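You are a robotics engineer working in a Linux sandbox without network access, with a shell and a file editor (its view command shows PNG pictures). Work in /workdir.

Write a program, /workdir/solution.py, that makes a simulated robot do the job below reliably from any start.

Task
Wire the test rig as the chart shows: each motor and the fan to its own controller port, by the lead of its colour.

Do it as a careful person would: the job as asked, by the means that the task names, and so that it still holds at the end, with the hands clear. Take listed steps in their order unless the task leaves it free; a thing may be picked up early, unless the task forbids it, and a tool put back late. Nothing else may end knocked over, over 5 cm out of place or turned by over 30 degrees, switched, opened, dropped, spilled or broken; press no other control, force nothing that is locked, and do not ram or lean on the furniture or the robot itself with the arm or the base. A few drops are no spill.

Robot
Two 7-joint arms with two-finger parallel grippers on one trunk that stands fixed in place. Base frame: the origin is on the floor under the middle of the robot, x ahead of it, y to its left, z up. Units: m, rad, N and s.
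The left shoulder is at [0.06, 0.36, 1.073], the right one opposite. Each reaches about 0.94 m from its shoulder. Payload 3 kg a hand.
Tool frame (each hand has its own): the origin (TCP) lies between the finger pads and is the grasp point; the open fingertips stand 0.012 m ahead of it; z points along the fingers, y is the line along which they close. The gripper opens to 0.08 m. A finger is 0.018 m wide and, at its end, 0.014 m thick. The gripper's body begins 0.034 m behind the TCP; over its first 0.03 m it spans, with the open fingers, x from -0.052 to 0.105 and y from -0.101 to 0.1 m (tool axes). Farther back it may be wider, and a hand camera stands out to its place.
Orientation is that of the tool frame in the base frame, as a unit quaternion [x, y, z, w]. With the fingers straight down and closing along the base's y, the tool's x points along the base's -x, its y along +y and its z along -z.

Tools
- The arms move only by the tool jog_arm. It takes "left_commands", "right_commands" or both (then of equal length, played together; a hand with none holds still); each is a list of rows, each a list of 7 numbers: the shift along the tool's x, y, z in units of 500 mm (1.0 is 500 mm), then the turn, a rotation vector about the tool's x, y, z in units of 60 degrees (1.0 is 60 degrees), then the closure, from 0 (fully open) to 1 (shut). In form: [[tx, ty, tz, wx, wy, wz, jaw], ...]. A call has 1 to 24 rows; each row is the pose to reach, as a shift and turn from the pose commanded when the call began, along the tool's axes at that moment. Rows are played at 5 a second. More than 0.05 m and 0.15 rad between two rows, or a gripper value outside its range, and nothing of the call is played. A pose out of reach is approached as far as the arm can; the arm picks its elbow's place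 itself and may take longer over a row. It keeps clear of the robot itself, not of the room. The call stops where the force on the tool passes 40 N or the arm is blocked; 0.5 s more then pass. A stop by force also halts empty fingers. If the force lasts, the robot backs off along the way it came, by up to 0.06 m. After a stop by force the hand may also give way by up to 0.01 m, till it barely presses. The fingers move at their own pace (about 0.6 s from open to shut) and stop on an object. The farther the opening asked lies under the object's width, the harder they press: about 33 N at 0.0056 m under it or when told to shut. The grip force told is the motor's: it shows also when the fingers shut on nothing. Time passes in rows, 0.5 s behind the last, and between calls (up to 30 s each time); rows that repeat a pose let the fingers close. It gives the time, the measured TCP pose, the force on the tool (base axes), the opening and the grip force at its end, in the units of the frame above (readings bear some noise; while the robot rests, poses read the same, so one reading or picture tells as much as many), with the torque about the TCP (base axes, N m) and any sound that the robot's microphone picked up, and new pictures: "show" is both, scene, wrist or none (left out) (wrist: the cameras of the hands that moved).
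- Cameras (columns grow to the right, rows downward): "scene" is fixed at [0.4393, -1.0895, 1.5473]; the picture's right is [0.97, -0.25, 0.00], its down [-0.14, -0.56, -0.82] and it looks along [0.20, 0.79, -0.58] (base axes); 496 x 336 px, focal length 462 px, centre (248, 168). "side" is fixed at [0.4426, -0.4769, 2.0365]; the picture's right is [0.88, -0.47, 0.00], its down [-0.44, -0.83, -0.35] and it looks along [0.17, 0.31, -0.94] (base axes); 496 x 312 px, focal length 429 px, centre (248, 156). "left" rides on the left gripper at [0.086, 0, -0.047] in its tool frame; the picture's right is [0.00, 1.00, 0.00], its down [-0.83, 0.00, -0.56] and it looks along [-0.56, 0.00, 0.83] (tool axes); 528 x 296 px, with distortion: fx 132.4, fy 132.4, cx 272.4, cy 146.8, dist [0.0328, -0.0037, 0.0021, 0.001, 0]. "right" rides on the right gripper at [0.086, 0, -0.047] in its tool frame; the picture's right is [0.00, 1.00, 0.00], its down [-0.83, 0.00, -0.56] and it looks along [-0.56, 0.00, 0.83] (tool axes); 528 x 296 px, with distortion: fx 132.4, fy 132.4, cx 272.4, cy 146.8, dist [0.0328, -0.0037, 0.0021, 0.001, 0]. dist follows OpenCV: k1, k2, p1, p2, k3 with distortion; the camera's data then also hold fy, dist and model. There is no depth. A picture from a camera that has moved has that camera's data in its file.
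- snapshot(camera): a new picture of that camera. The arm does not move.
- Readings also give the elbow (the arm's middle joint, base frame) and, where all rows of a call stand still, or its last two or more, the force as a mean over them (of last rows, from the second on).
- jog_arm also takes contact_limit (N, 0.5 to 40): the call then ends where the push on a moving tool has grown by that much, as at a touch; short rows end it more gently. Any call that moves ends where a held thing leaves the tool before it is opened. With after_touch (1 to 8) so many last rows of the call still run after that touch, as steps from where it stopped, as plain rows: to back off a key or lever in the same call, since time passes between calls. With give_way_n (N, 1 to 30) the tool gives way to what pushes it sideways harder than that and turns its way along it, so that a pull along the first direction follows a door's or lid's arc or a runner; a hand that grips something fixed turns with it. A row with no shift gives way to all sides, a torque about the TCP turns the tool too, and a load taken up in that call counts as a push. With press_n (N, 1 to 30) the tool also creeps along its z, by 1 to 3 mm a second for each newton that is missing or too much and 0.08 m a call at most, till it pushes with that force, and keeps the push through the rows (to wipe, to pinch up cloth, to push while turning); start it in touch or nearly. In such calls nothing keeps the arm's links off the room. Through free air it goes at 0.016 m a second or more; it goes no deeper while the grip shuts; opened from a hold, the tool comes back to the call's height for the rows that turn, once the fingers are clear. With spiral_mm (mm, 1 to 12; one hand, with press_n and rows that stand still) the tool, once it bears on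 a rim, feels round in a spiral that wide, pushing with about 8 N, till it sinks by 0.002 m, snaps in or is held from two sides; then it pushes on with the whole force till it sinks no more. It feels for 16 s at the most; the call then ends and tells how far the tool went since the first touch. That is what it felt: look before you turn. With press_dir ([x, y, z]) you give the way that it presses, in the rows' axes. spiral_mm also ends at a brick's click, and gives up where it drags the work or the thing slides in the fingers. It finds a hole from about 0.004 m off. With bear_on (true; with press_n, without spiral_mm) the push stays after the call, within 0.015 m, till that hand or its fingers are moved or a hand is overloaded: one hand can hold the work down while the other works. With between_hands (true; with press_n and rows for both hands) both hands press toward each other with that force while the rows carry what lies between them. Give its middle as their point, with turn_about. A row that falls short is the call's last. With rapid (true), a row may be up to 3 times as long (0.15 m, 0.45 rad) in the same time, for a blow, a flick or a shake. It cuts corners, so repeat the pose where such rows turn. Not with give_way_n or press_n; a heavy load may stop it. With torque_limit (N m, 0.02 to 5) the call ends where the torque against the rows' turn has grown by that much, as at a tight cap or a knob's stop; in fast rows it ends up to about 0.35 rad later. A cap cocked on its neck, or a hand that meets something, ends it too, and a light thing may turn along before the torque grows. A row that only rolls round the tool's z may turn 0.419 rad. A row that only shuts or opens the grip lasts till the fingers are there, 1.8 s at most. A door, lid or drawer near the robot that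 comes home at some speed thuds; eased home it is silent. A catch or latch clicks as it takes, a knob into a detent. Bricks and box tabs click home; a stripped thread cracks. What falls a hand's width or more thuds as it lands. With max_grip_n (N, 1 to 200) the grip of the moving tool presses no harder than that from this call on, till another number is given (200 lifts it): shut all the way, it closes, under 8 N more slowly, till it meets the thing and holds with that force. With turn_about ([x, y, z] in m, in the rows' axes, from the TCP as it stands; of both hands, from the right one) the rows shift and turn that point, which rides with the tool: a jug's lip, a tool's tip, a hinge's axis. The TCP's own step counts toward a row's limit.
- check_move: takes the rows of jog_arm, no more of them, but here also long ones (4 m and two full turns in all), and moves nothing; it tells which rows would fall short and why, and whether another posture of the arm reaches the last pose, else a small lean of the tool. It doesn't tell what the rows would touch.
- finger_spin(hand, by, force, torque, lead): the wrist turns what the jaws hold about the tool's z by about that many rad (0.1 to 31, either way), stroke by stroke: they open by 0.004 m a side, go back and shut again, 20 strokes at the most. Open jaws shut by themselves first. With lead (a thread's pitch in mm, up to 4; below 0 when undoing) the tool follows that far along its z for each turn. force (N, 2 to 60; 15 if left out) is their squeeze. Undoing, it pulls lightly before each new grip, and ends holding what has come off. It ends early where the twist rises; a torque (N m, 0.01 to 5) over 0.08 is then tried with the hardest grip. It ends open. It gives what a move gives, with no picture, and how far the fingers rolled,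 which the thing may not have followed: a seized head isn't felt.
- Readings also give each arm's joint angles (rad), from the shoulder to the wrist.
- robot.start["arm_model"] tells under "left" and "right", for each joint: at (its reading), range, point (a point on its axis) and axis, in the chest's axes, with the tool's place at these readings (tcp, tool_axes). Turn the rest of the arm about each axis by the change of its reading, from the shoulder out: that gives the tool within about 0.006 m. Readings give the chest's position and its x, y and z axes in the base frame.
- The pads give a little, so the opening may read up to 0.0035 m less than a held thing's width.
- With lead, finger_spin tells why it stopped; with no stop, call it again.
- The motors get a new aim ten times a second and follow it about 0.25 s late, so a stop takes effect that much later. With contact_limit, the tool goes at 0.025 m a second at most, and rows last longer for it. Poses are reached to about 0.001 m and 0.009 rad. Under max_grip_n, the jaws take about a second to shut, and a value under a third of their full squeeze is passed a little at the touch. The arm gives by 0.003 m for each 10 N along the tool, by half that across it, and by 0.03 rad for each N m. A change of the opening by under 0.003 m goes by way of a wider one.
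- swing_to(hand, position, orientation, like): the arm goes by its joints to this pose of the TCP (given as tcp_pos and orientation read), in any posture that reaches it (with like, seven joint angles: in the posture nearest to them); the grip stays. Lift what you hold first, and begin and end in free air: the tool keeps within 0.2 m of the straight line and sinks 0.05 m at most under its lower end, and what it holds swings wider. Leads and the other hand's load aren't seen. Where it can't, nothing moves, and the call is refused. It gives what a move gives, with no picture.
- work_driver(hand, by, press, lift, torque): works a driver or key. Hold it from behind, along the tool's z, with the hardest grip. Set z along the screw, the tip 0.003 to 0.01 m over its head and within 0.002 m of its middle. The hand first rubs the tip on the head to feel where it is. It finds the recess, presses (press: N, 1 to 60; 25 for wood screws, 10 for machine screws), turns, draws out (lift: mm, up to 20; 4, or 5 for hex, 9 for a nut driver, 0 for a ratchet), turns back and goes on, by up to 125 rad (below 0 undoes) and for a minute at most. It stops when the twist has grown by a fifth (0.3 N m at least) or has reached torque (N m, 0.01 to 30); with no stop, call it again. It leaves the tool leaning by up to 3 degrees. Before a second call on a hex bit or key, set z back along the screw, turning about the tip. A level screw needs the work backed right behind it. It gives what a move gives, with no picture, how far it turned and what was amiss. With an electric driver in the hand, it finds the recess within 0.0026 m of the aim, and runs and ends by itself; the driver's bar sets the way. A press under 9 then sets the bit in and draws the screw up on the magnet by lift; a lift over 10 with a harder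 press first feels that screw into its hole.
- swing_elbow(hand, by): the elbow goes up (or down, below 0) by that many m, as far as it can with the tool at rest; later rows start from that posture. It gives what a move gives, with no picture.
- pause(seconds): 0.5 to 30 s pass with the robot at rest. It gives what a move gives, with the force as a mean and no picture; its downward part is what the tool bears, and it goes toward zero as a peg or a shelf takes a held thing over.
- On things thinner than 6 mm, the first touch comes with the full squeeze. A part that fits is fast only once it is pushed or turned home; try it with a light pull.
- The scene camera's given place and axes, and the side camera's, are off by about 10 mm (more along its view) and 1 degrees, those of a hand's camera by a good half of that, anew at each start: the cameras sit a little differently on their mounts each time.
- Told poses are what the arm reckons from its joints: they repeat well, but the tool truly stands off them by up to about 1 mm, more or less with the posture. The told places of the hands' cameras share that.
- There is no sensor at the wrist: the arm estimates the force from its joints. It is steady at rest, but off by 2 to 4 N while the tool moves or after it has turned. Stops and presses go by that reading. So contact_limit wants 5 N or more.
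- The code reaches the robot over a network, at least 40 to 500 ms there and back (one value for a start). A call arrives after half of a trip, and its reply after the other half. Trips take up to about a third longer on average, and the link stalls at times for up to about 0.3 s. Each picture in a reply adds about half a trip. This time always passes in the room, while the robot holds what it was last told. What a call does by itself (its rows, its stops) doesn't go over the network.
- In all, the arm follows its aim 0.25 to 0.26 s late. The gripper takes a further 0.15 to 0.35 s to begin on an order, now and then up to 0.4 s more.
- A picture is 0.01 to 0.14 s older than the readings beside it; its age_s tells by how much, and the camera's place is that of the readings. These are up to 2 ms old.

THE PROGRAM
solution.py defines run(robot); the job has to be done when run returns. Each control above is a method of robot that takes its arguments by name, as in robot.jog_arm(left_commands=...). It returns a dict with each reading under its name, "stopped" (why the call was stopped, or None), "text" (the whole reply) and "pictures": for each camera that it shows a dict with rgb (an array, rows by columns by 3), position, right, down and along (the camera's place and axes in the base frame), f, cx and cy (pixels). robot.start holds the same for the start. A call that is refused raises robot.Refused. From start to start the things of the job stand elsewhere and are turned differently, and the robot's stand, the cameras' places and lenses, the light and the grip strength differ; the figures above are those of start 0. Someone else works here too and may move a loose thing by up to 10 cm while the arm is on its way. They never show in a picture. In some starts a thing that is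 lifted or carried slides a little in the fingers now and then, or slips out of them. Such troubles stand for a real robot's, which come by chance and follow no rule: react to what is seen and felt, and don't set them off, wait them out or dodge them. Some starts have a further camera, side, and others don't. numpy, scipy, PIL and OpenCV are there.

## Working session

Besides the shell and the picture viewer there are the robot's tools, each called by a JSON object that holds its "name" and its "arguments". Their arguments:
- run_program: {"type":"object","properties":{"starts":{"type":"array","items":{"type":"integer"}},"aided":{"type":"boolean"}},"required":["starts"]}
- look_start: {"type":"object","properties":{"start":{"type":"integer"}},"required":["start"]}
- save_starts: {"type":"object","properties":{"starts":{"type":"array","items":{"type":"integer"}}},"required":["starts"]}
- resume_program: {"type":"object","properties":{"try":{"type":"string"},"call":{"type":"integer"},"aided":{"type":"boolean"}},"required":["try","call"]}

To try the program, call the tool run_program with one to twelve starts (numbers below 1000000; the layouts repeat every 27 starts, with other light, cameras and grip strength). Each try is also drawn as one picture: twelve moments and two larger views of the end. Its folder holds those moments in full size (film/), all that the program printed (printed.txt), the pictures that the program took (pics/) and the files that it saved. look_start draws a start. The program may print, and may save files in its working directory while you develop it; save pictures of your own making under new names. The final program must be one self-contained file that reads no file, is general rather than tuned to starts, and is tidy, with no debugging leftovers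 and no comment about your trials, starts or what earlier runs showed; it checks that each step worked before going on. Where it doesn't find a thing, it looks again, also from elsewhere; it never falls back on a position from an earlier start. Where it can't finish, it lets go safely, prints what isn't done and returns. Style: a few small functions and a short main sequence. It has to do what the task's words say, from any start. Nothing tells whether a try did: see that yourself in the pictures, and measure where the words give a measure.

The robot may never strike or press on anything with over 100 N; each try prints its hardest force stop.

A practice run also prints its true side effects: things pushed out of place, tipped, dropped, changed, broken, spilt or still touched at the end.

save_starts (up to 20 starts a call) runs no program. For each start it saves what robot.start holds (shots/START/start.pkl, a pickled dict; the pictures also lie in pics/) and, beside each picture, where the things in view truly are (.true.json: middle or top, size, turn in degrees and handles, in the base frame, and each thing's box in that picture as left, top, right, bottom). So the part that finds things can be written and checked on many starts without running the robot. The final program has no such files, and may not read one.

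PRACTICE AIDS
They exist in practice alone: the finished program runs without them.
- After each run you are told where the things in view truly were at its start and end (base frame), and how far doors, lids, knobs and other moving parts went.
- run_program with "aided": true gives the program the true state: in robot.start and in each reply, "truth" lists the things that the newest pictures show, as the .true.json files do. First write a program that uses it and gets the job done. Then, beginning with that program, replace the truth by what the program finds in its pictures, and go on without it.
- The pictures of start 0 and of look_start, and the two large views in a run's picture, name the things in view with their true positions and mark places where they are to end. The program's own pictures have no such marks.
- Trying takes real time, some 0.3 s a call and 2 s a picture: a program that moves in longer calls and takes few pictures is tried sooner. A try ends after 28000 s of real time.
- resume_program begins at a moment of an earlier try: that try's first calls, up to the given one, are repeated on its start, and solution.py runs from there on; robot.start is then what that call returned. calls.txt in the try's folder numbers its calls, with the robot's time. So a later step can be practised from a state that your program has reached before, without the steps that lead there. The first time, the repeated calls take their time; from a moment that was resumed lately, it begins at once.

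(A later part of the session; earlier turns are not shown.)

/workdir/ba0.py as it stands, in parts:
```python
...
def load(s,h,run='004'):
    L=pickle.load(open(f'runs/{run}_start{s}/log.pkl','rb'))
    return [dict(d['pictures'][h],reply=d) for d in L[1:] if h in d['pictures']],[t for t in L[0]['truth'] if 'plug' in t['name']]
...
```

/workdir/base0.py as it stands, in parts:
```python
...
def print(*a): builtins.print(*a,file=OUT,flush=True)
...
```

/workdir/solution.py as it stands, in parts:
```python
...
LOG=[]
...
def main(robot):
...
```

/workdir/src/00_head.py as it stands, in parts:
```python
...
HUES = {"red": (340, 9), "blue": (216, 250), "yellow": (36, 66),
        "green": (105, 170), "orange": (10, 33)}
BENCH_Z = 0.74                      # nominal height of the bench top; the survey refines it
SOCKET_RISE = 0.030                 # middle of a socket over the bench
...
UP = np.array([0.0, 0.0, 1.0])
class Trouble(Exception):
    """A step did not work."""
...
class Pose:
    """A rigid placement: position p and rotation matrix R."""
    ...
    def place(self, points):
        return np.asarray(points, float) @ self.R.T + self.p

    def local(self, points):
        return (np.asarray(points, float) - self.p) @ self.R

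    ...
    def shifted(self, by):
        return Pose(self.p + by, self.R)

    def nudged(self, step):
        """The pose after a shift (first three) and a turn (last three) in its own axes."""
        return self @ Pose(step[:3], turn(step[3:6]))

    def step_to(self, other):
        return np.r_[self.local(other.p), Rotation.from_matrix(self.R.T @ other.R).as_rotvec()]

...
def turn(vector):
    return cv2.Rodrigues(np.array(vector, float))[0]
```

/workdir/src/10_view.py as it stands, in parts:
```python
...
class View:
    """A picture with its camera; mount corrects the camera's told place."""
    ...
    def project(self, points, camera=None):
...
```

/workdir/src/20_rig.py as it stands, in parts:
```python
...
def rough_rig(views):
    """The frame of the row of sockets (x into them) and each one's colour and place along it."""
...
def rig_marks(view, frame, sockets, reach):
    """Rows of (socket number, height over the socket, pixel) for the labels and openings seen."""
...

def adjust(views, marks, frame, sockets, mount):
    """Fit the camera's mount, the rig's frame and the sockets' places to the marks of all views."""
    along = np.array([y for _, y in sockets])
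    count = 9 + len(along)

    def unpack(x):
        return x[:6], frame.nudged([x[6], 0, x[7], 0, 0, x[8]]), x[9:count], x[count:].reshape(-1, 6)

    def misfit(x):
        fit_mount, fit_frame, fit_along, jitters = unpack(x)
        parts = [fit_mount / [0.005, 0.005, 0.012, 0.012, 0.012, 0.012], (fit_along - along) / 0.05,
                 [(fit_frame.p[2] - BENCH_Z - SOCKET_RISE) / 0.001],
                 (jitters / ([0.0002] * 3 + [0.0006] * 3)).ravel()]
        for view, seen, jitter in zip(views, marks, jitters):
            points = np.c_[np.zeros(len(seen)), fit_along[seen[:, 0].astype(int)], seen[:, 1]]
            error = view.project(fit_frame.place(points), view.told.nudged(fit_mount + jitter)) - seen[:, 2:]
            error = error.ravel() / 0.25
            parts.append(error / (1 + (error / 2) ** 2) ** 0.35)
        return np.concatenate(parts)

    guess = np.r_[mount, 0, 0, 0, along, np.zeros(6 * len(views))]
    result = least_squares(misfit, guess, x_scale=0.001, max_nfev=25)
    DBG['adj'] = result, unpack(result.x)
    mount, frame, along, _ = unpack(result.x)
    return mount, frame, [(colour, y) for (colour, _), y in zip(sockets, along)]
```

```bash
cd /workdir; cat > src/40_arm.py <<'E'
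# ---------------------------------------------------------------- the arms

def hand_pose(p, yaw=0.0, tilt=TILT, roll=0.0):
    """Fingers down and camera in front, leant back by tilt so that the fingers point ahead."""
    return Pose(p, turn(yaw * UP) @ turn([roll, 0, 0]) @ turn([0, -tilt, 0]) @ np.diag([1.0, -1, -1]))


def way_points(start, goal, step=0.04, angle=0.13):
    change = start.step_to(goal)
    count = int(max(np.linalg.norm(change[:3]) / step, np.linalg.norm(change[3:]) / angle)) + 1
    return [start.nudged(change * (k + 1) / count) for k in range(count)]


class Linkage:
    """An arm's kinematics, to tell beforehand whether it can follow a path."""

    def __init__(self, model, chest):
        self.zero = np.array(model["at"])
        self.low, self.high = np.array(model["range"]).T + [[0.04], [-0.04]]
        self.points = chest.place(model["point"])
        self.axes = np.array(model["axis"]) @ chest.R.T
        self.tool = chest @ Pose(model["tcp"], np.array(model["tool_axes"]).T)

    def forward(self, joints):
        link, points, axes = Pose(), [], []
        for point, axis, angle in zip(self.points, self.axes, joints - self.zero):
            points.append(link.place(point))
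            axes.append(link.R @ axis)
            R = turn(axis * angle)
            link = link @ Pose(point - R @ point, R)
        tool = link @ self.tool
        return tool, np.c_[np.cross(axes, tool.p - np.array(points)), axes].T

    def follow(self, joints, *goals, easing=0.0):
        """Joint angles after straight moves through the goals, or None if the arm falls short.

        With easing the elbow also swings so as to untwist the forearm."""
        joints = np.array(joints)
        for goal in goals:
            for pose in way_points(self.forward(joints)[0], goal, 0.03, 0.1) + [goal] * (12 if easing else 3):
                tool, jacobian = self.forward(joints)
                error = (tool.step_to(pose).reshape(2, 3) @ tool.R.T).ravel()
                inverse = jacobian.T @ np.linalg.inv(jacobian @ jacobian.T + 1e-5 * np.eye(6))
                ease = -easing * joints[4] * np.eye(7)[4]
                joints = np.clip(joints + ease + inverse @ (error - jacobian @ ease), self.low, self.high)
            if abs(error[:3]).max() > 0.001 or abs(error[3:]).max() > 0.01 or abs(joints[4]) > 1.5:
                return None
        return joints


class Arm:
    """One arm with its gripper, its camera and what that camera knows of the rig."""

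    def __init__(self, robot, name):
        start = robot.start
        self.robot, self.name = robot, name
        self.side = 1 if name == "left" else -1
        chest = Pose(start["chest position"], np.array(start["chest axes"]).T)
        self.linkage = Linkage(start["arm_model"][name], chest)
        self.mount = np.zeros(6)
        self.read(start)
        self.aim, self.opening = self.pose, self.width

    def read(self, reply):
        self.reply = reply
        self.pose = Pose(reply[self.name + "_tcp_pos"],
                         Rotation.from_quat(reply[self.name + "_orientation"]).as_matrix())
        self.joints = np.array(reply[self.name + "_joint angles"])
        self.force = np.array(reply[self.name + "_ft_force"])
        self.width = reply[self.name + "_gripper_width"]

    def play(self, poses, **options):
        """Run the tool through the poses; False if the robot stopped it on the way."""
        closure = float(np.clip(1 - self.opening / 0.08, 0, 1))
        units = [0.5] * 3 + [np.pi / 3] * 3
        rows = [[*(self.aim.step_to(pose) / units).tolist(), closure] for pose in poses]
        self.read(self.robot.jog_arm(**{self.name + "_commands": rows}, **options))
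        self.aim = self.pose if self.reply["stopped"] or "press_n" in options else poses[-1]
        return not self.reply["stopped"]

    def move(self, *goals, step=0.04, dwell=0, **options):
        poses = []
        for start, goal in zip((self.aim,) + goals, goals):
            poses += way_points(start, goal, step)
        poses += poses[-1:] * dwell
        return all(self.play(poses[k:k + 24], **options) for k in range(0, len(poses), 24))

    def grip(self, opening):
        self.opening = opening
        self.play([self.aim] * 4)

    def swing(self, pose, like):
        self.read(self.robot.swing_to(hand=self.name, position=pose.p.tolist(), like=list(like),
                                      orientation=Rotation.from_matrix(pose.R).as_quat().tolist()))
        self.aim = self.pose

    def look(self):
        return View(self.robot.snapshot(camera=self.name)["pictures"][self.name], self.mount)


E
sed -i 's/^UP = .*/TILT = np.radians(25)               # lean of the hand over a plug that it holds\n&/' src/00_head.py
cat > t_reach.py <<'E'
import pickle,time
for f in ('00_head','10_view','40_arm'):exec(open(f'src/{f}.py').read())
np.set_printoptions(precision=2,suppress=True,linewidth=200)
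class Rb: start=pickle.load(open('shots/0/start.pkl','rb'))
for h in ('left','right'):
  A=Arm(Rb,h);K=A.linkage;sg=A.side
  home=hand_pose([.68,.15*sg,.88],0,np.radians(20))
  q0=K.follow([.4,.5,0,2,0,.3,-2.8],home,easing=.3);print(h,q0)
  for tilt in (25,10):
   print('tilt',tilt,'yaw',list(range(-105,106,15)))
   for x,y in ((.58,.3),(.6,0),(.68,.45),(.68,.2),(.68,-.05),(.77,.4),(.77,.15),(.77,-.05)):
    o=[]
    for yaw in range(-105,106,15):
        g=hand_pose([x,y*sg,.756],np.radians(yaw*sg),np.radians(tilt))
        q=K.follow(q0,g.shifted(.04*UP),g,g.shifted(.04*UP),hand_pose([.72,.1*sg,.78],0,np.radians(tilt)))
        o.append('   - ' if q is None else '%5.1f'%q[4])
    print('%.2f %5.2f'%(x,y),''.join(o))
  for y in (0,-.05,-.08,-.1,-.12): print(y,K.follow(q0,hand_pose([.785,y*sg,.78])))
  break
E
time python t_reach.py
```

```text
left [ 0.59  0.49 -0.26  2.06 -0.03  0.28 -2.74]
tilt 25 yaw [-105, -90, -75, -60, -45, -30, -15, 0, 15, 30, 45, 60, 75, 90, 105]
0.58  0.30    -    -    -    -    -   0.3  0.2  0.1 -0.0 -0.1 -0.2 -0.2 -0.2 -0.2 -0.2
0.60  0.00    -    -    -   0.2  0.1  0.0 -0.0 -0.1 -0.1 -0.1 -0.1 -0.2 -0.2 -0.2 -0.2
0.68  0.45    -    -    -    -    -    -   0.2  0.2  0.1  0.0 -0.1 -0.1 -0.1 -0.1 -0.1
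0.68  0.20    -    -    -    -    -   0.2  0.1  0.0 -0.1 -0.1 -0.1 -0.1 -0.1 -0.1 -0.2
0.68 -0.05    -    -    -    -   0.1  0.0 -0.0 -0.1 -0.1 -0.1 -0.1 -0.1 -0.1 -0.1   - 
0.77  0.40    -    -    -    -    -    -   0.2  0.1  0.1 -0.0 -0.0 -0.1 -0.1 -0.1 -0.1
0.77  0.15    -    -    -    -    -   0.1  0.1  0.0 -0.0 -0.1 -0.1 -0.1 -0.1 -0.1 -0.1
0.77 -0.05    -    -    -    -   0.1  0.0 -0.0 -0.0 -0.1 -0.1   -    -    -    -    - 
tilt 10 yaw [-105, -90, -75, -60, -45, -30, -15, 0, 15, 30, 45, 60, 75, 90, 105]
0.58  0.30    -    -    -    -    -   0.1  0.1  0.1  0.1  0.0  0.0  0.0  0.0  0.1  0.1
0.60  0.00    -    -    -   0.1  0.1  0.1  0.1  0.1  0.1  0.1  0.1  0.1  0.1  0.1  0.1
0.68  0.45    -    -    -    -    -    -    -   0.1  0.1  0.1  0.1  0.1  0.1  0.1  0.1
0.68  0.20    -    -    -    -    -   0.1  0.1  0.1  0.1  0.1  0.1  0.1  0.1  0.1  0.1
0.68 -0.05    -    -    -   0.1  0.1  0.1  0.1  0.1  0.1  0.1  0.1  0.1  0.1  0.1  0.1
0.77  0.40    -    -    -    -    -    -   0.1  0.1  0.1  0.1  0.1  0.1  0.1  0.1  0.1
0.77  0.15    -    -    -    -    -   0.1  0.1  0.1  0.1  0.1  0.1  0.1  0.1  0.1  0.1
0.77 -0.05    -    -    -    -   0.0  0.0  0.1  0.1  0.1   -    -    -    -    -    - 
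0 [ 0.67  1.11 -0.26  1.26 -0.01  0.42 -2.54]
-0.05 [ 0.7   1.21 -0.27  1.05 -0.01  0.54 -2.48]
-0.08 [ 0.71  1.3  -0.27  0.87 -0.01  0.63 -2.45]
-0.1 [ 0.71  1.41 -0.27  0.66 -0.01  0.74 -2.43]
-0.12 None
real	0m3.820s
user	0m3.068s
sys	0m0.131s
```

```bash
cd /workdir; python - <<'E'
s=open('src/40_arm.py').read()
a=s.index("    def follow(");b=s.index("class Arm:")
s=s[:a]+'''    def advance(self, joints, pose, easing):
        """The least change of the joints towards a pose; a joint at its limit stays there."""
        tool, jacobian = self.forward(joints)
        error = (tool.step_to(pose).reshape(2, 3) @ tool.R.T).ravel()
        wish, free = -easing * joints[4] * np.eye(7)[4], np.ones(7, bool)
        while True:
            movable = jacobian * free
            change = wish + movable.T @ np.linalg.solve(movable @ movable.T + 2e-5 * np.eye(6),
                                                        error - jacobian @ wish)
            allowed = np.clip(change, self.low - joints, self.high - joints)
            barred = abs(allowed - change) > 1e-9
            if not barred.any():
                return joints + change, error
            wish, free = np.where(barred, allowed, wish), free & ~barred

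    def follow(self, joints, *goals, easing=0.0):
        """Joint angles after straight moves through the goals, or None if the arm falls short.

        With easing the elbow also swings so as to untwist the forearm."""
        joints = np.array(joints)
        for goal in goals:
            for pose in way_points(self.forward(joints)[0], goal) + [goal] * (10 if easing else 3):
                joints, error = self.advance(joints, pose, easing)
            if abs(error[:3]).max() > 0.001 or abs(error[3:]).max() > 0.01 or abs(joints[4]) > 1.45:
                return None
        return joints


'''+s[b:]
open('src/40_arm.py','w').write(s)
E
sed -i "s/q=K.follow(q0,g.shifted(.04\*UP),g,g.shifted(.04\*UP),/q=K.follow(q0,g.shifted(.04*UP),g,g.shifted(.04*UP),/; s/for tilt in (25,10)/for tilt in (25,20,5)/" t_reach.py; time python t_reach.py
```

```text
left [ 0.58  0.49 -0.25  2.06 -0.04  0.28 -2.73]
tilt 25 yaw [-105, -90, -75, -60, -45, -30, -15, 0, 15, 30, 45, 60, 75, 90, 105]
0.58  0.30    -    -    -  -0.7  0.2  0.4  0.2  0.1 -0.1 -0.1 -0.2 -0.2 -0.2 -0.2 -0.2
0.60  0.00    -    -  -0.3  0.2  0.1  0.0 -0.0 -0.1 -0.1 -0.2 -0.2 -0.2 -0.2 -0.2 -0.2
0.68  0.45    -    -    -    -  -1.4 -0.1  0.3  0.2  0.1  0.0 -0.1 -0.1 -0.1 -0.1 -0.2
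0.68  0.20    -    -    -  -0.6  0.1  0.2  0.1  0.0 -0.1 -0.1 -0.1 -0.1 -0.2 -0.2 -0.2
0.68 -0.05    -    -  -0.7  0.1  0.1  0.0 -0.0 -0.1 -0.1 -0.1 -0.1 -0.1 -0.1 -0.1   - 
0.77  0.40    -    -    -    -  -1.3 -0.2  0.2  0.1  0.1 -0.0 -0.1 -0.1 -0.1 -0.1 -0.1
0.77  0.15    -    -    -  -1.0 -0.0  0.1  0.1  0.0 -0.0 -0.1 -0.1 -0.1 -0.1 -0.1 -0.1
0.77 -0.05    -    -    -  -0.3  0.0  0.0 -0.0 -0.0 -0.1 -0.1   -    -    -    -    - 
tilt 20 yaw [-105, -90, -75, -60, -45, -30, -15, 0, 15, 30, 45, 60, 75, 90, 105]
0.58  0.30    -    -    -  -0.7 -0.1  0.2  0.2  0.1 -0.0 -0.1 -0.1 -0.1 -0.1 -0.1 -0.1
0.60  0.00    -  -1.3 -0.3  0.1  0.1  0.0 -0.0 -0.0 -0.1 -0.1 -0.1 -0.1 -0.1 -0.1 -0.1
0.68  0.45    -    -    -    -  -1.1 -0.3  0.1  0.1  0.1  0.0 -0.0 -0.0 -0.1 -0.1 -0.1
0.68  0.20    -    -    -  -0.6 -0.0  0.1  0.1  0.0 -0.0 -0.0 -0.1 -0.1 -0.1 -0.1 -0.1
0.68 -0.05    -    -  -0.6  0.0  0.0  0.0 -0.0 -0.0 -0.0 -0.0 -0.0 -0.0 -0.0 -0.0 -0.0
0.77  0.40    -    -    -    -  -1.1 -0.3  0.1  0.1  0.0  0.0 -0.0 -0.0 -0.0 -0.0 -0.0
0.77  0.15    -    -    -  -0.9 -0.1  0.1  0.0  0.0 -0.0 -0.0 -0.0 -0.0 -0.0 -0.0 -0.0
0.77 -0.05    -    -    -  -0.3  0.0  0.0 -0.0 -0.0 -0.0 -0.0   -    -    -    -    - 
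tilt 5 yaw [-105, -90, -75, -60, -45, -30, -15, 0, 15, 30, 45, 60, 75, 90, 105]
0.58  0.30    -    -  -1.1 -0.5 -0.2  0.1  0.1  0.1  0.1  0.1  0.1  0.1  0.1  0.1  0.1
0.60  0.00    -  -0.7 -0.2  0.1  0.1  0.1  0.1  0.1  0.1  0.1  0.1  0.1  0.1  0.1  0.1
0.68  0.45    -    -    -    -  -0.7 -0.3  0.0  0.1  0.1  0.1  0.1  0.1  0.1  0.1  0.1
0.68  0.20    -    -  -1.0 -0.4 -0.0  0.1  0.1  0.1  0.1  0.1  0.1  0.1  0.1  0.1  0.1
0.68 -0.05    -    -  -0.4  0.1  0.1  0.1  0.1  0.1  0.1  0.1  0.1  0.1  0.1  0.1  0.1
0.77  0.40    -    -    -    -  -0.7 -0.2  0.1  0.1  0.1  0.1  0.1  0.1  0.1  0.1  0.1
0.77  0.15    -    -    -  -0.6  0.0  0.1  0.1  0.1  0.1  0.1  0.1  0.1  0.1  0.1  0.1
0.77 -0.05    -    -    -    -    -    -    -    -    -    -    -    -    -    -    - 
0 [ 0.66  1.11 -0.26  1.26 -0.01  0.42 -2.54]
-0.05 [ 0.7   1.21 -0.27  1.05 -0.02  0.54 -2.48]
-0.08 [ 0.71  1.3  -0.27  0.87 -0.02  0.63 -2.44]
-0.1 [ 0.7   1.41 -0.27  0.66 -0.02  0.74 -2.42]
-0.12 None
real	0m4.374s
user	0m4.086s
sys	0m0.064s
```

```bash
cd /workdir; python - <<'E'
s=open('src/20_rig.py').read()
a=s.index("def adjust(")
s=s[:a]+'''def damped(error):
    """Errors in units of their spread, flattened so that outliers count for little."""
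    return error / (1 + (error / 2) ** 2) ** 0.35


def adjust(views, marks, frame, sockets, mount):
    """Fit the camera's mount, the rig's frame and the sockets' places to the marks of all views."""
    along = np.array([y for _, y in sockets])
    shared = 9 + len(along)

    def unpack(x):
        return x[:6], frame.nudged([x[6], 0, x[7], 0, 0, x[8]]), x[9:shared]

    def misfit(x):
        fit_mount, fit_frame, fit_along = unpack(x)
        parts = [np.r_[fit_mount / [0.005, 0.005, 0.012, 0.012, 0.012, 0.012], (fit_along - along) / 0.05,
                       (fit_frame.p[2] - BENCH_Z - SOCKET_RISE) / 0.001]]
        for view, seen, jitter in zip(views, marks, x[shared:].reshape(-1, 6)):
            points = fit_frame.place(np.c_[0 * seen[:, 0], fit_along[seen[:, 0].astype(int)], seen[:, 1]])
            error = view.project(points, view.told.nudged(fit_mount + jitter)) - seen[:, 2:]
            parts.append(np.r_[jitter / POSE_NOISE, damped(error.ravel() / 0.15)])
        return parts

    guess = np.r_[mount, 0, 0, 0, along, np.zeros(6 * len(views))]
    row_view = np.concatenate([[k - 1] * len(part) for k, part in enumerate(misfit(guess))])
    column_view = (np.arange(len(guess)) - shared) // 6
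    result = least_squares(lambda x: np.concatenate(misfit(x)), guess, x_scale=0.001, max_nfev=20,
                           jac_sparsity=(column_view < 0) | (column_view == row_view[:, None]),
                           tr_options={"atol": 1e-10, "btol": 1e-10, "maxiter": 400})
    mount, frame, along = unpack(result.x)
    return mount, frame, [(colour, y) for (colour, _), y in zip(sockets, along)]


def calibrate(views, frame, sockets):
    """The camera's true mount, the rig's frame, its sockets, and how often each one was seen."""
    mount = np.zeros(6)
    for reach in (0.02, 0.01, 0.004, 0.003):
        marks = [rig_marks(view, frame, sockets, reach) for view in views]
        mount, frame, sockets = adjust(views, marks, frame, sockets, mount)
        for view in views:
            view.camera = view.told.nudged(mount)
    sightings = np.bincount(np.concatenate(marks)[:, 0].astype(int), minlength=len(sockets))
    return mount, frame, sockets, sightings


'''
open('src/20_rig.py','w').write(s)
E
sed -i 's/^UP = .*/POSE_NOISE = np.array([0.0002] * 3 + [0.0006] * 3)\n&/' src/00_head.py
cat > src/50_survey.py <<'E'
# ---------------------------------------------------------------- survey

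def park_pose(arm):
    return hand_pose([0.58, 0.50 * arm.side, 1.02], 0.2 * arm.side, 0.2)


def turn_camera_forward(arm):
    half_turn = [arm.aim.nudged([0, 0, 0, 0, 0, arm.side * np.pi * k / 9]) for k in range(1, 10)]
    arm.play(half_turn)
    arm.swing(park_pose(arm), arm.linkage.follow(arm.joints, park_pose(arm), easing=0.3))


def survey(robot, arms):
    """Find the rig, then let each arm measure the sockets and its own camera from close by."""
    views = {arm: [View(robot.start["pictures"][arm.name])] for arm in arms}
    for arm in arms:
        turn_camera_forward(arm)
    for x, y in ((0.62, 0.17), (0.65, 0.25), (0.65, 0.14), (0.58, 0.20)):
        for arm in arms:
            arm.move(hand_pose([x, y * arm.side, 0.89], tilt=0.5), dwell=1)
            views[arm].append(arm.look())
        frame, sockets = rough_rig([view for arm in arms for view in views[arm][1:]])
        if len(sockets) == 2 * len(HUES):
            break
    else:
        raise Trouble("not all the sockets were found")
    sockets.sort(key=lambda socket: -socket[1])
    arms[1].move(park_pose(arms[1]))
    for arm in arms:
        end = sockets[0 if arm.side > 0 else -1][1]
        middle = frame.local([frame.p[0], -0.04 * arm.side, 0])[1]
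        for back, share, rise, yaw, tilt in SURVEY_STOPS:
            along = end + share * (middle - end)
            arm.move(frame @ hand_pose([-back, along, rise], yaw * arm.side, tilt), dwell=1)
            views[arm].append(arm.look())
        arm.move(arm.aim.shifted(0.08 * UP), park_pose(arm))
        arm.mount, arm.rig, arm.sockets, arm.sightings = calibrate(views[arm], frame, sockets)
        note(arm.name, 'mount', arm.mount * 1000, 'rig', arm.rig.p, arm.rig.yaw, arm.sightings, np.array([y for _, y in arm.sockets]))


SURVEY_STOPS = [(0.115, 0.0, 0.02, 0, 0.55), (0.11, 0.33, 0.02, 0, 0.5), (0.115, 0.67, 0.02, 0, 0.6),
                (0.12, 1.0, 0.02, 0, 0.7), (0.10, 0.7, 0.03, 0.7, 0.5), (0.085, 0.3, 0.07, 0.4, 0.25)]


E
cat > dbg.py <<'E'
import pickle, time, traceback
import numpy as np
np.set_printoptions(precision=4,suppress=True,linewidth=250)
OUT=open('out.txt','w');LOG=[];DBG={}
def note(*a): print(f"[{len(LOG)-1}]",*a,file=OUT,flush=True)
class Spy:
    def __init__(s,r): s.r=r;s.start=r.start;s.Refused=r.Refused;LOG.append(dict(r.start,call='start',args={}))
    def __getattr__(s,n):
        def f(**k):
            d=getattr(s.r,n)(**k);LOG.append(dict(d,call=n,args=k))
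            x=[l for l in d['text'].split('\n') if not l.startswith(('left_','right_','chest','time','taken','left joints','right joints','stops so'))]
            if x: note('   >>',' | '.join(x)[:420])
            return d
        return f
def tell(c): note('      true',c,[(t['centre'],t.get('yaw',0)+90,t.get('tilt')) for t in LOG[-1].get('truth',[]) if t['name']==c+' plug'])
def spied(main):
    def run(robot):
        t=time.time()
        try: main(Spy(robot))
        except BaseException: note(traceback.format_exc()); raise
        finally: note('wall',time.time()-t,'cpu',time.process_time());pickle.dump(LOG,open('log.pkl','wb'));pickle.dump(DBG,open('dbg.pkl','wb'))
    return run
E
cat > exp1.py <<'E'
@spied
def run(robot):
    arms=[Arm(robot,n) for n in ('left','right')];survey(robot,arms);A=arms[0]
    A.opening=.03;A.move(hand_pose([.68,.3,.86]));A.look()
    t=max([t for t in LOG[-1]['truth'] if t['name']=='red plug'],key=lambda t:t['centre'][1])
    P=Pose([*t['centre'][:2],.7465],turn(np.radians(t['yaw']+90)*UP));G=hand_pose([-.004,0,.0095])
    A.move((P@G).shifted(.04*UP));A.move(P@G,step=.01,dwell=2);note((A.pose.p-A.aim.p)*1e3);A.grip(0);note((A.pose.p-A.aim.p)*1e3);tell('red');A.look()
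    A.move(A.aim.shifted(.03*UP),step=.01);tell('red')
    S=A.rig@Pose([-.0205,A.sockets[0][1],0])@G
    A.move(S.shifted([-.05,0,0]),step=.02);A.look();tell('red')
    A.move(S.shifted([-.004,0,0]),step=.02);tell('red')
    for dy,dz in [(1,0),(-1,0),(2,0),(-2,0),(3,0),(0,1),(0,-1),(0,2),(0,-2),(0,3)]:
        o=np.array([0,dy,dz])/1000
        A.move(S.shifted(o+[-.003,0,0]),dwell=2);note('off',dy,dz,(A.pose.p-S.p)*1e3,A.force)
        A.move(S.shifted(o+[.004,0,0]),step=.001);note('     ->',(A.pose.p-S.p)*1e3,A.force);tell('red')
        A.move(S.shifted(o+[-.004,0,0]),step=.002)
    for dy,dz in [(0,3),(2.5,-2)]:
        o=np.array([0,dy,dz])/1000
        A.move(S.shifted(o+[-.002,0,0]),dwell=2)
        A.play([A.aim]*3,press_n=20,spiral_mm=5,press_dir=(A.aim.R.T@[1,0,0]).tolist());note('spiral ->',A.reply['time_s'],(A.pose.p-S.p)*1e3,A.force);tell('red')
        for k in range(9):
            A.move(A.aim.shifted([-.002,0,0]),dwell=1);note('  pull',(A.aim.p-S.p)[0]*1e3,(A.pose.p-S.p)*1e3,A.force)
            if A.reply['stopped']:break
        tell('red')
        if A.pose.p[0]>S.p[0]:break
    A.grip(.03);A.move(A.aim.shifted([-.02,0,.06]))
E
cat dbg.py src/*.py exp1.py > solution.py
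```

```text
(no output)
```

{"name": "run_program", "arguments": {"starts": [3], "aided": true}}

```text
start 3: the program ran to its end; ended at 181 s after 99 calls; force stops 0; side effects: none; picture: runs/006_start3/film.png
truly, at the start (base frame, m): red lead middle [0.64, 0.344, 0.743]; red plug middle [0.712, 0.42, 0.746], turned -72.0 degrees; red plug middle [0.743, 0.325, 0.746], turned -72.0 degrees; blue lead middle [0.552, 0.081, 0.742]; blue plug middle [0.638, 0.14, 0.746], turned -84.0 degrees; blue plug middle [0.648, 0.04, 0.746], turned -84.0 degrees; yellow lead middle [0.681, 0.11, 0.743]; yellow plug middle [0.749, 0.18, 0.746], turned -80.0 degrees; yellow plug middle [0.767, 0.082, 0.746], turned -79.0 degrees; green lead middle [0.63, 0.003, 0.745]; green plug middle [0.728, 0.025, 0.746], turned -104.0 degrees; green plug middle [0.704, -0.072, 0.746], turned -104.0 degrees; orange lead middle [0.547, -0.163, 0.742]; orange plug middle [0.625, -0.094, 0.746], turned -78.0 degrees; orange plug middle [0.647, -0.192, 0.746], turned -78.0 degrees
truly, at the end (base frame, m): red lead middle [0.679, 0.278, 0.748]; red plug middle [0.765, 0.305, 0.75], turned -95.0 degrees; red plug middle [0.742, 0.32, 0.746], turned -30.0 degrees; blue lead middle [0.552, 0.081, 0.742]; blue plug middle [0.638, 0.14, 0.746], turned -84.0 degrees; blue plug middle [0.648, 0.04, 0.746], turned -84.0 degrees; yellow lead middle [0.681, 0.11, 0.743]; yellow plug middle [0.749, 0.18, 0.746], turned -80.0 degrees; yellow plug middle [0.767, 0.082, 0.746], turned -79.0 degrees; green lead middle [0.63, 0.003, 0.745]; green plug middle [0.728, 0.025, 0.746], turned -104.0 degrees; green plug middle [0.704, -0.072, 0.746], turned -104.0 degrees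; orange lead middle [0.547, -0.163, 0.742]; orange plug middle [0.625, -0.094, 0.746], turned -78.0 degrees; orange plug middle [0.647, -0.192, 0.746], turned -78.0 degrees
```

```bash
cd /workdir; d=$(ls -d runs/* | tail -1); cat $d/out.txt | sed 's/), (\[.*//' 
```

```text
[22] left mount [ 0.1066  2.5346 -0.9539 -6.6529 -9.8449  1.6635] rig [0.794  0.1225 0.7691] 0.000348932509250135 [ 8  8 10 10 10  9 10  7  3  2] [ 0.188   0.118   0.049   0.001  -0.047  -0.0949 -0.1428 -0.2116 -0.2765 -0.3412]
[35] right mount [ -0.9607   5.9258  -3.4467  -0.4574  -5.9646 -11.6516] rig [0.7936 0.1225 0.7692] -0.0005825231476115758 [ 1  2  6  6 10 10 12 12  9  8] [ 0.1824  0.1167  0.048   0.     -0.0478 -0.0957 -0.1436 -0.2125 -0.2774 -0.3421]
[39] [0.4042 0.3361 0.1   ]
[40] [ 0.3042  0.4361 -0.1   ]
[40]       true red [([0.712, 0.42, 0.747], 18.0, 90
[42]       true red [([0.712, 0.42, 0.778], 18.0, 90
[44]       true red [([0.723, 0.311, 0.77], 0.0, 90
[45]       true red [([0.769, 0.311, 0.77], 0.0, 90
[46] off 1 0 [-2.781   1.6543  0.3799] [-2.2  1.9 -2.2]
[47]      -> [2.019  1.7543 0.3799] [-9.4  1.2 -1.7]
[47]       true red [([0.775, 0.312, 0.77], 0.0, 90
[49] off -1 0 [-2.781  -0.3457  0.6799] [-1.7  2.8 -1.6]
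[50]      -> [ 3.219  -0.2457  0.3799] [-6.3  2.1 -1.6]
[50]       true red [([0.776, 0.31, 0.77], 0.0, 90
[52] off 2 0 [-3.381   2.5543  0.3799] [-2.8  1.9 -2. ]
[53]      -> [1.919  3.0543 0.3799] [-7.3  1.9 -0.3]
[53]       true red [([0.775, 0.313, 0.77], 0.0, 90
[55] off -2 0 [-3.081  -0.8457  0.9799] [-0.4  1.8 -2.8]
[56]      -> [ 2.819  -1.2457  0.4799] [-6.3  2.6 -1.6]
[56]       true red [([0.776, 0.309, 0.77], 0.0, 90
[58] off 3 0 [-2.881   3.6543  0.2799] [-2.7  0.3 -1.2]
[59]      -> [ 1.719   3.7543 -0.0201] [-8.3  3.  -0.9]
[59]       true red [([0.775, 0.314, 0.77], 0.0, 90
[61] off 0 1 [-3.181   1.0543  2.0799] [-0.1  2.7 -2.5]
[62]      -> [2.719  0.8543 0.6799] [-5.   3.2 -3.5]
[62]       true red [([0.775, 0.311, 0.77], 0.0, 90
[64] off 0 -1 [-3.281   0.3543 -0.5201] [-0.7  1.6 -2.5]
[65]      -> [2.819  0.7543 0.2799] [-5.2  1.9 -0.1]
[65]       true red [([0.776, 0.311, 0.77], 0.0, 90
[67] off 0 2 [-3.381   0.8543  2.3799] [-2.   2.3 -2.5]
[68]      -> [1.619  0.7543 2.0799] [-5.9  1.7 -2.5]
[68]       true red [([0.775, 0.311, 0.772], 0.0, 90
[70] off 0 -2 [-3.481   0.9543 -1.7201] [-1.2  1.2 -2.5]
[71]      -> [ 1.819   0.7543 -1.7201] [-5.1  1.9 -2.4]
[71]       true red [([0.775, 0.311, 0.768], 0.0, 90
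[73] off 0 3 [-3.881   0.4543  3.4799] [ 0.   1.4 -2.3]
[74]      -> [1.919  0.8543 2.6799] [-4.6  1.8 -2.3]
[74]       true red [([0.775, 0.311, 0.772], 0.0, 90
[77]    >> the left tool went since the first touch: [0.0079, -0.0008, -0.0016] | heard: snap | stopped in row 3 (left hand): it sank and bears again, or is held from two sides; the commanded pose is now the measured one
[77] spiral -> 145.8 [10.019  -0.1457  1.3799] [-2.4  0.3 -2.9]
[77]       true red [([0.782, 0.31, 0.771], 0.0, 88
[78]   pull 8.019006450191712 [10.019  -0.1457  1.3799] [ 1.4  0.5 -3. ]
[79]   pull 6.019006450191711 [ 9.719  -0.1457  1.3799] [ 7.5  1.3 -4. ]
[80]   pull 4.019006450191709 [ 7.419  -0.0457  1.4799] [ 8.5  1.8 -4.2]
[81]    >> heard: pop
[81]   pull 2.019006450191707 [2.119  0.3543 1.5799] [ 0.   1.  -0.3]
[82]   pull 0.019006450191705326 [ 0.219  -0.2457  1.4799] [ 0.2  2.2 -2.5]
[83]   pull -1.9809935498082965 [-1.381  -0.0457  1.1799] [-0.8  2.2 -2.4]
[84]   pull -3.9809935498082982 [-3.681  -0.3457  1.2799] [-1.1  2.4 -2.5]
[85]   pull -5.9809935498083 [-5.481   0.2543  1.2799] [-0.6  2.3 -1.5]
[86]   pull -7.980993549808302 [-7.781  -0.3457  1.0799] [ 0.2  1.5 -2.5]
[86]       true red [([0.765, 0.31, 0.77], 0.0, 88
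[88]    >> the left tool went since the first touch: [0.008, -0.0029, 0.0038] | heard: snap | stopped in row 3 (left hand): it sank and bears again, or is held from two sides; the commanded pose is now the measured one
[88] spiral -> 166.5 [ 9.919  -0.2457  1.4799] [-3.9  0.1 -2. ]
[88]       true red [([0.783, 0.31, 0.771], 0.0, 87
[89]   pull 7.9190064501917234 [ 9.919  -0.1457  1.3799] [ 0.4 -0.5 -2.7]
[90]   pull 5.919006450191722 [ 9.619  -0.1457  1.3799] [ 6.5  0.3 -4.9]
[91]   pull 3.91900645019172 [ 7.719  -0.1457  1.7799] [ 8.   0.6 -5.6]
[92]    >> heard: pop
[92]   pull 1.9190064501917181 [ 3.419  -0.0457  1.9799] [-0.4  1.3 -2.4]
[93]   pull -0.08099354980828366 [ 0.919  -0.1457  1.5799] [-0.2  1.7 -1.5]
[94]   pull -2.0809935498082854 [-1.281  -0.0457  1.2799] [ 0.1  1.1 -1.5]
[95]   pull -4.080993549808287 [-3.381   0.1543  1.0799] [-1.5  1.5 -2.2]
[96]   pull -6.080993549808289 [-5.381  -0.2457  1.4799] [-1.1  1.1 -2.5]
[97]   pull -8.08099354980829 [-7.081   0.2543  1.3799] [-0.6  2.1 -2.3]
[97]       true red [([0.765, 0.31, 0.771], 0.0, 87
[99] wall 205.97356295585632 cpu 13.273782217
```

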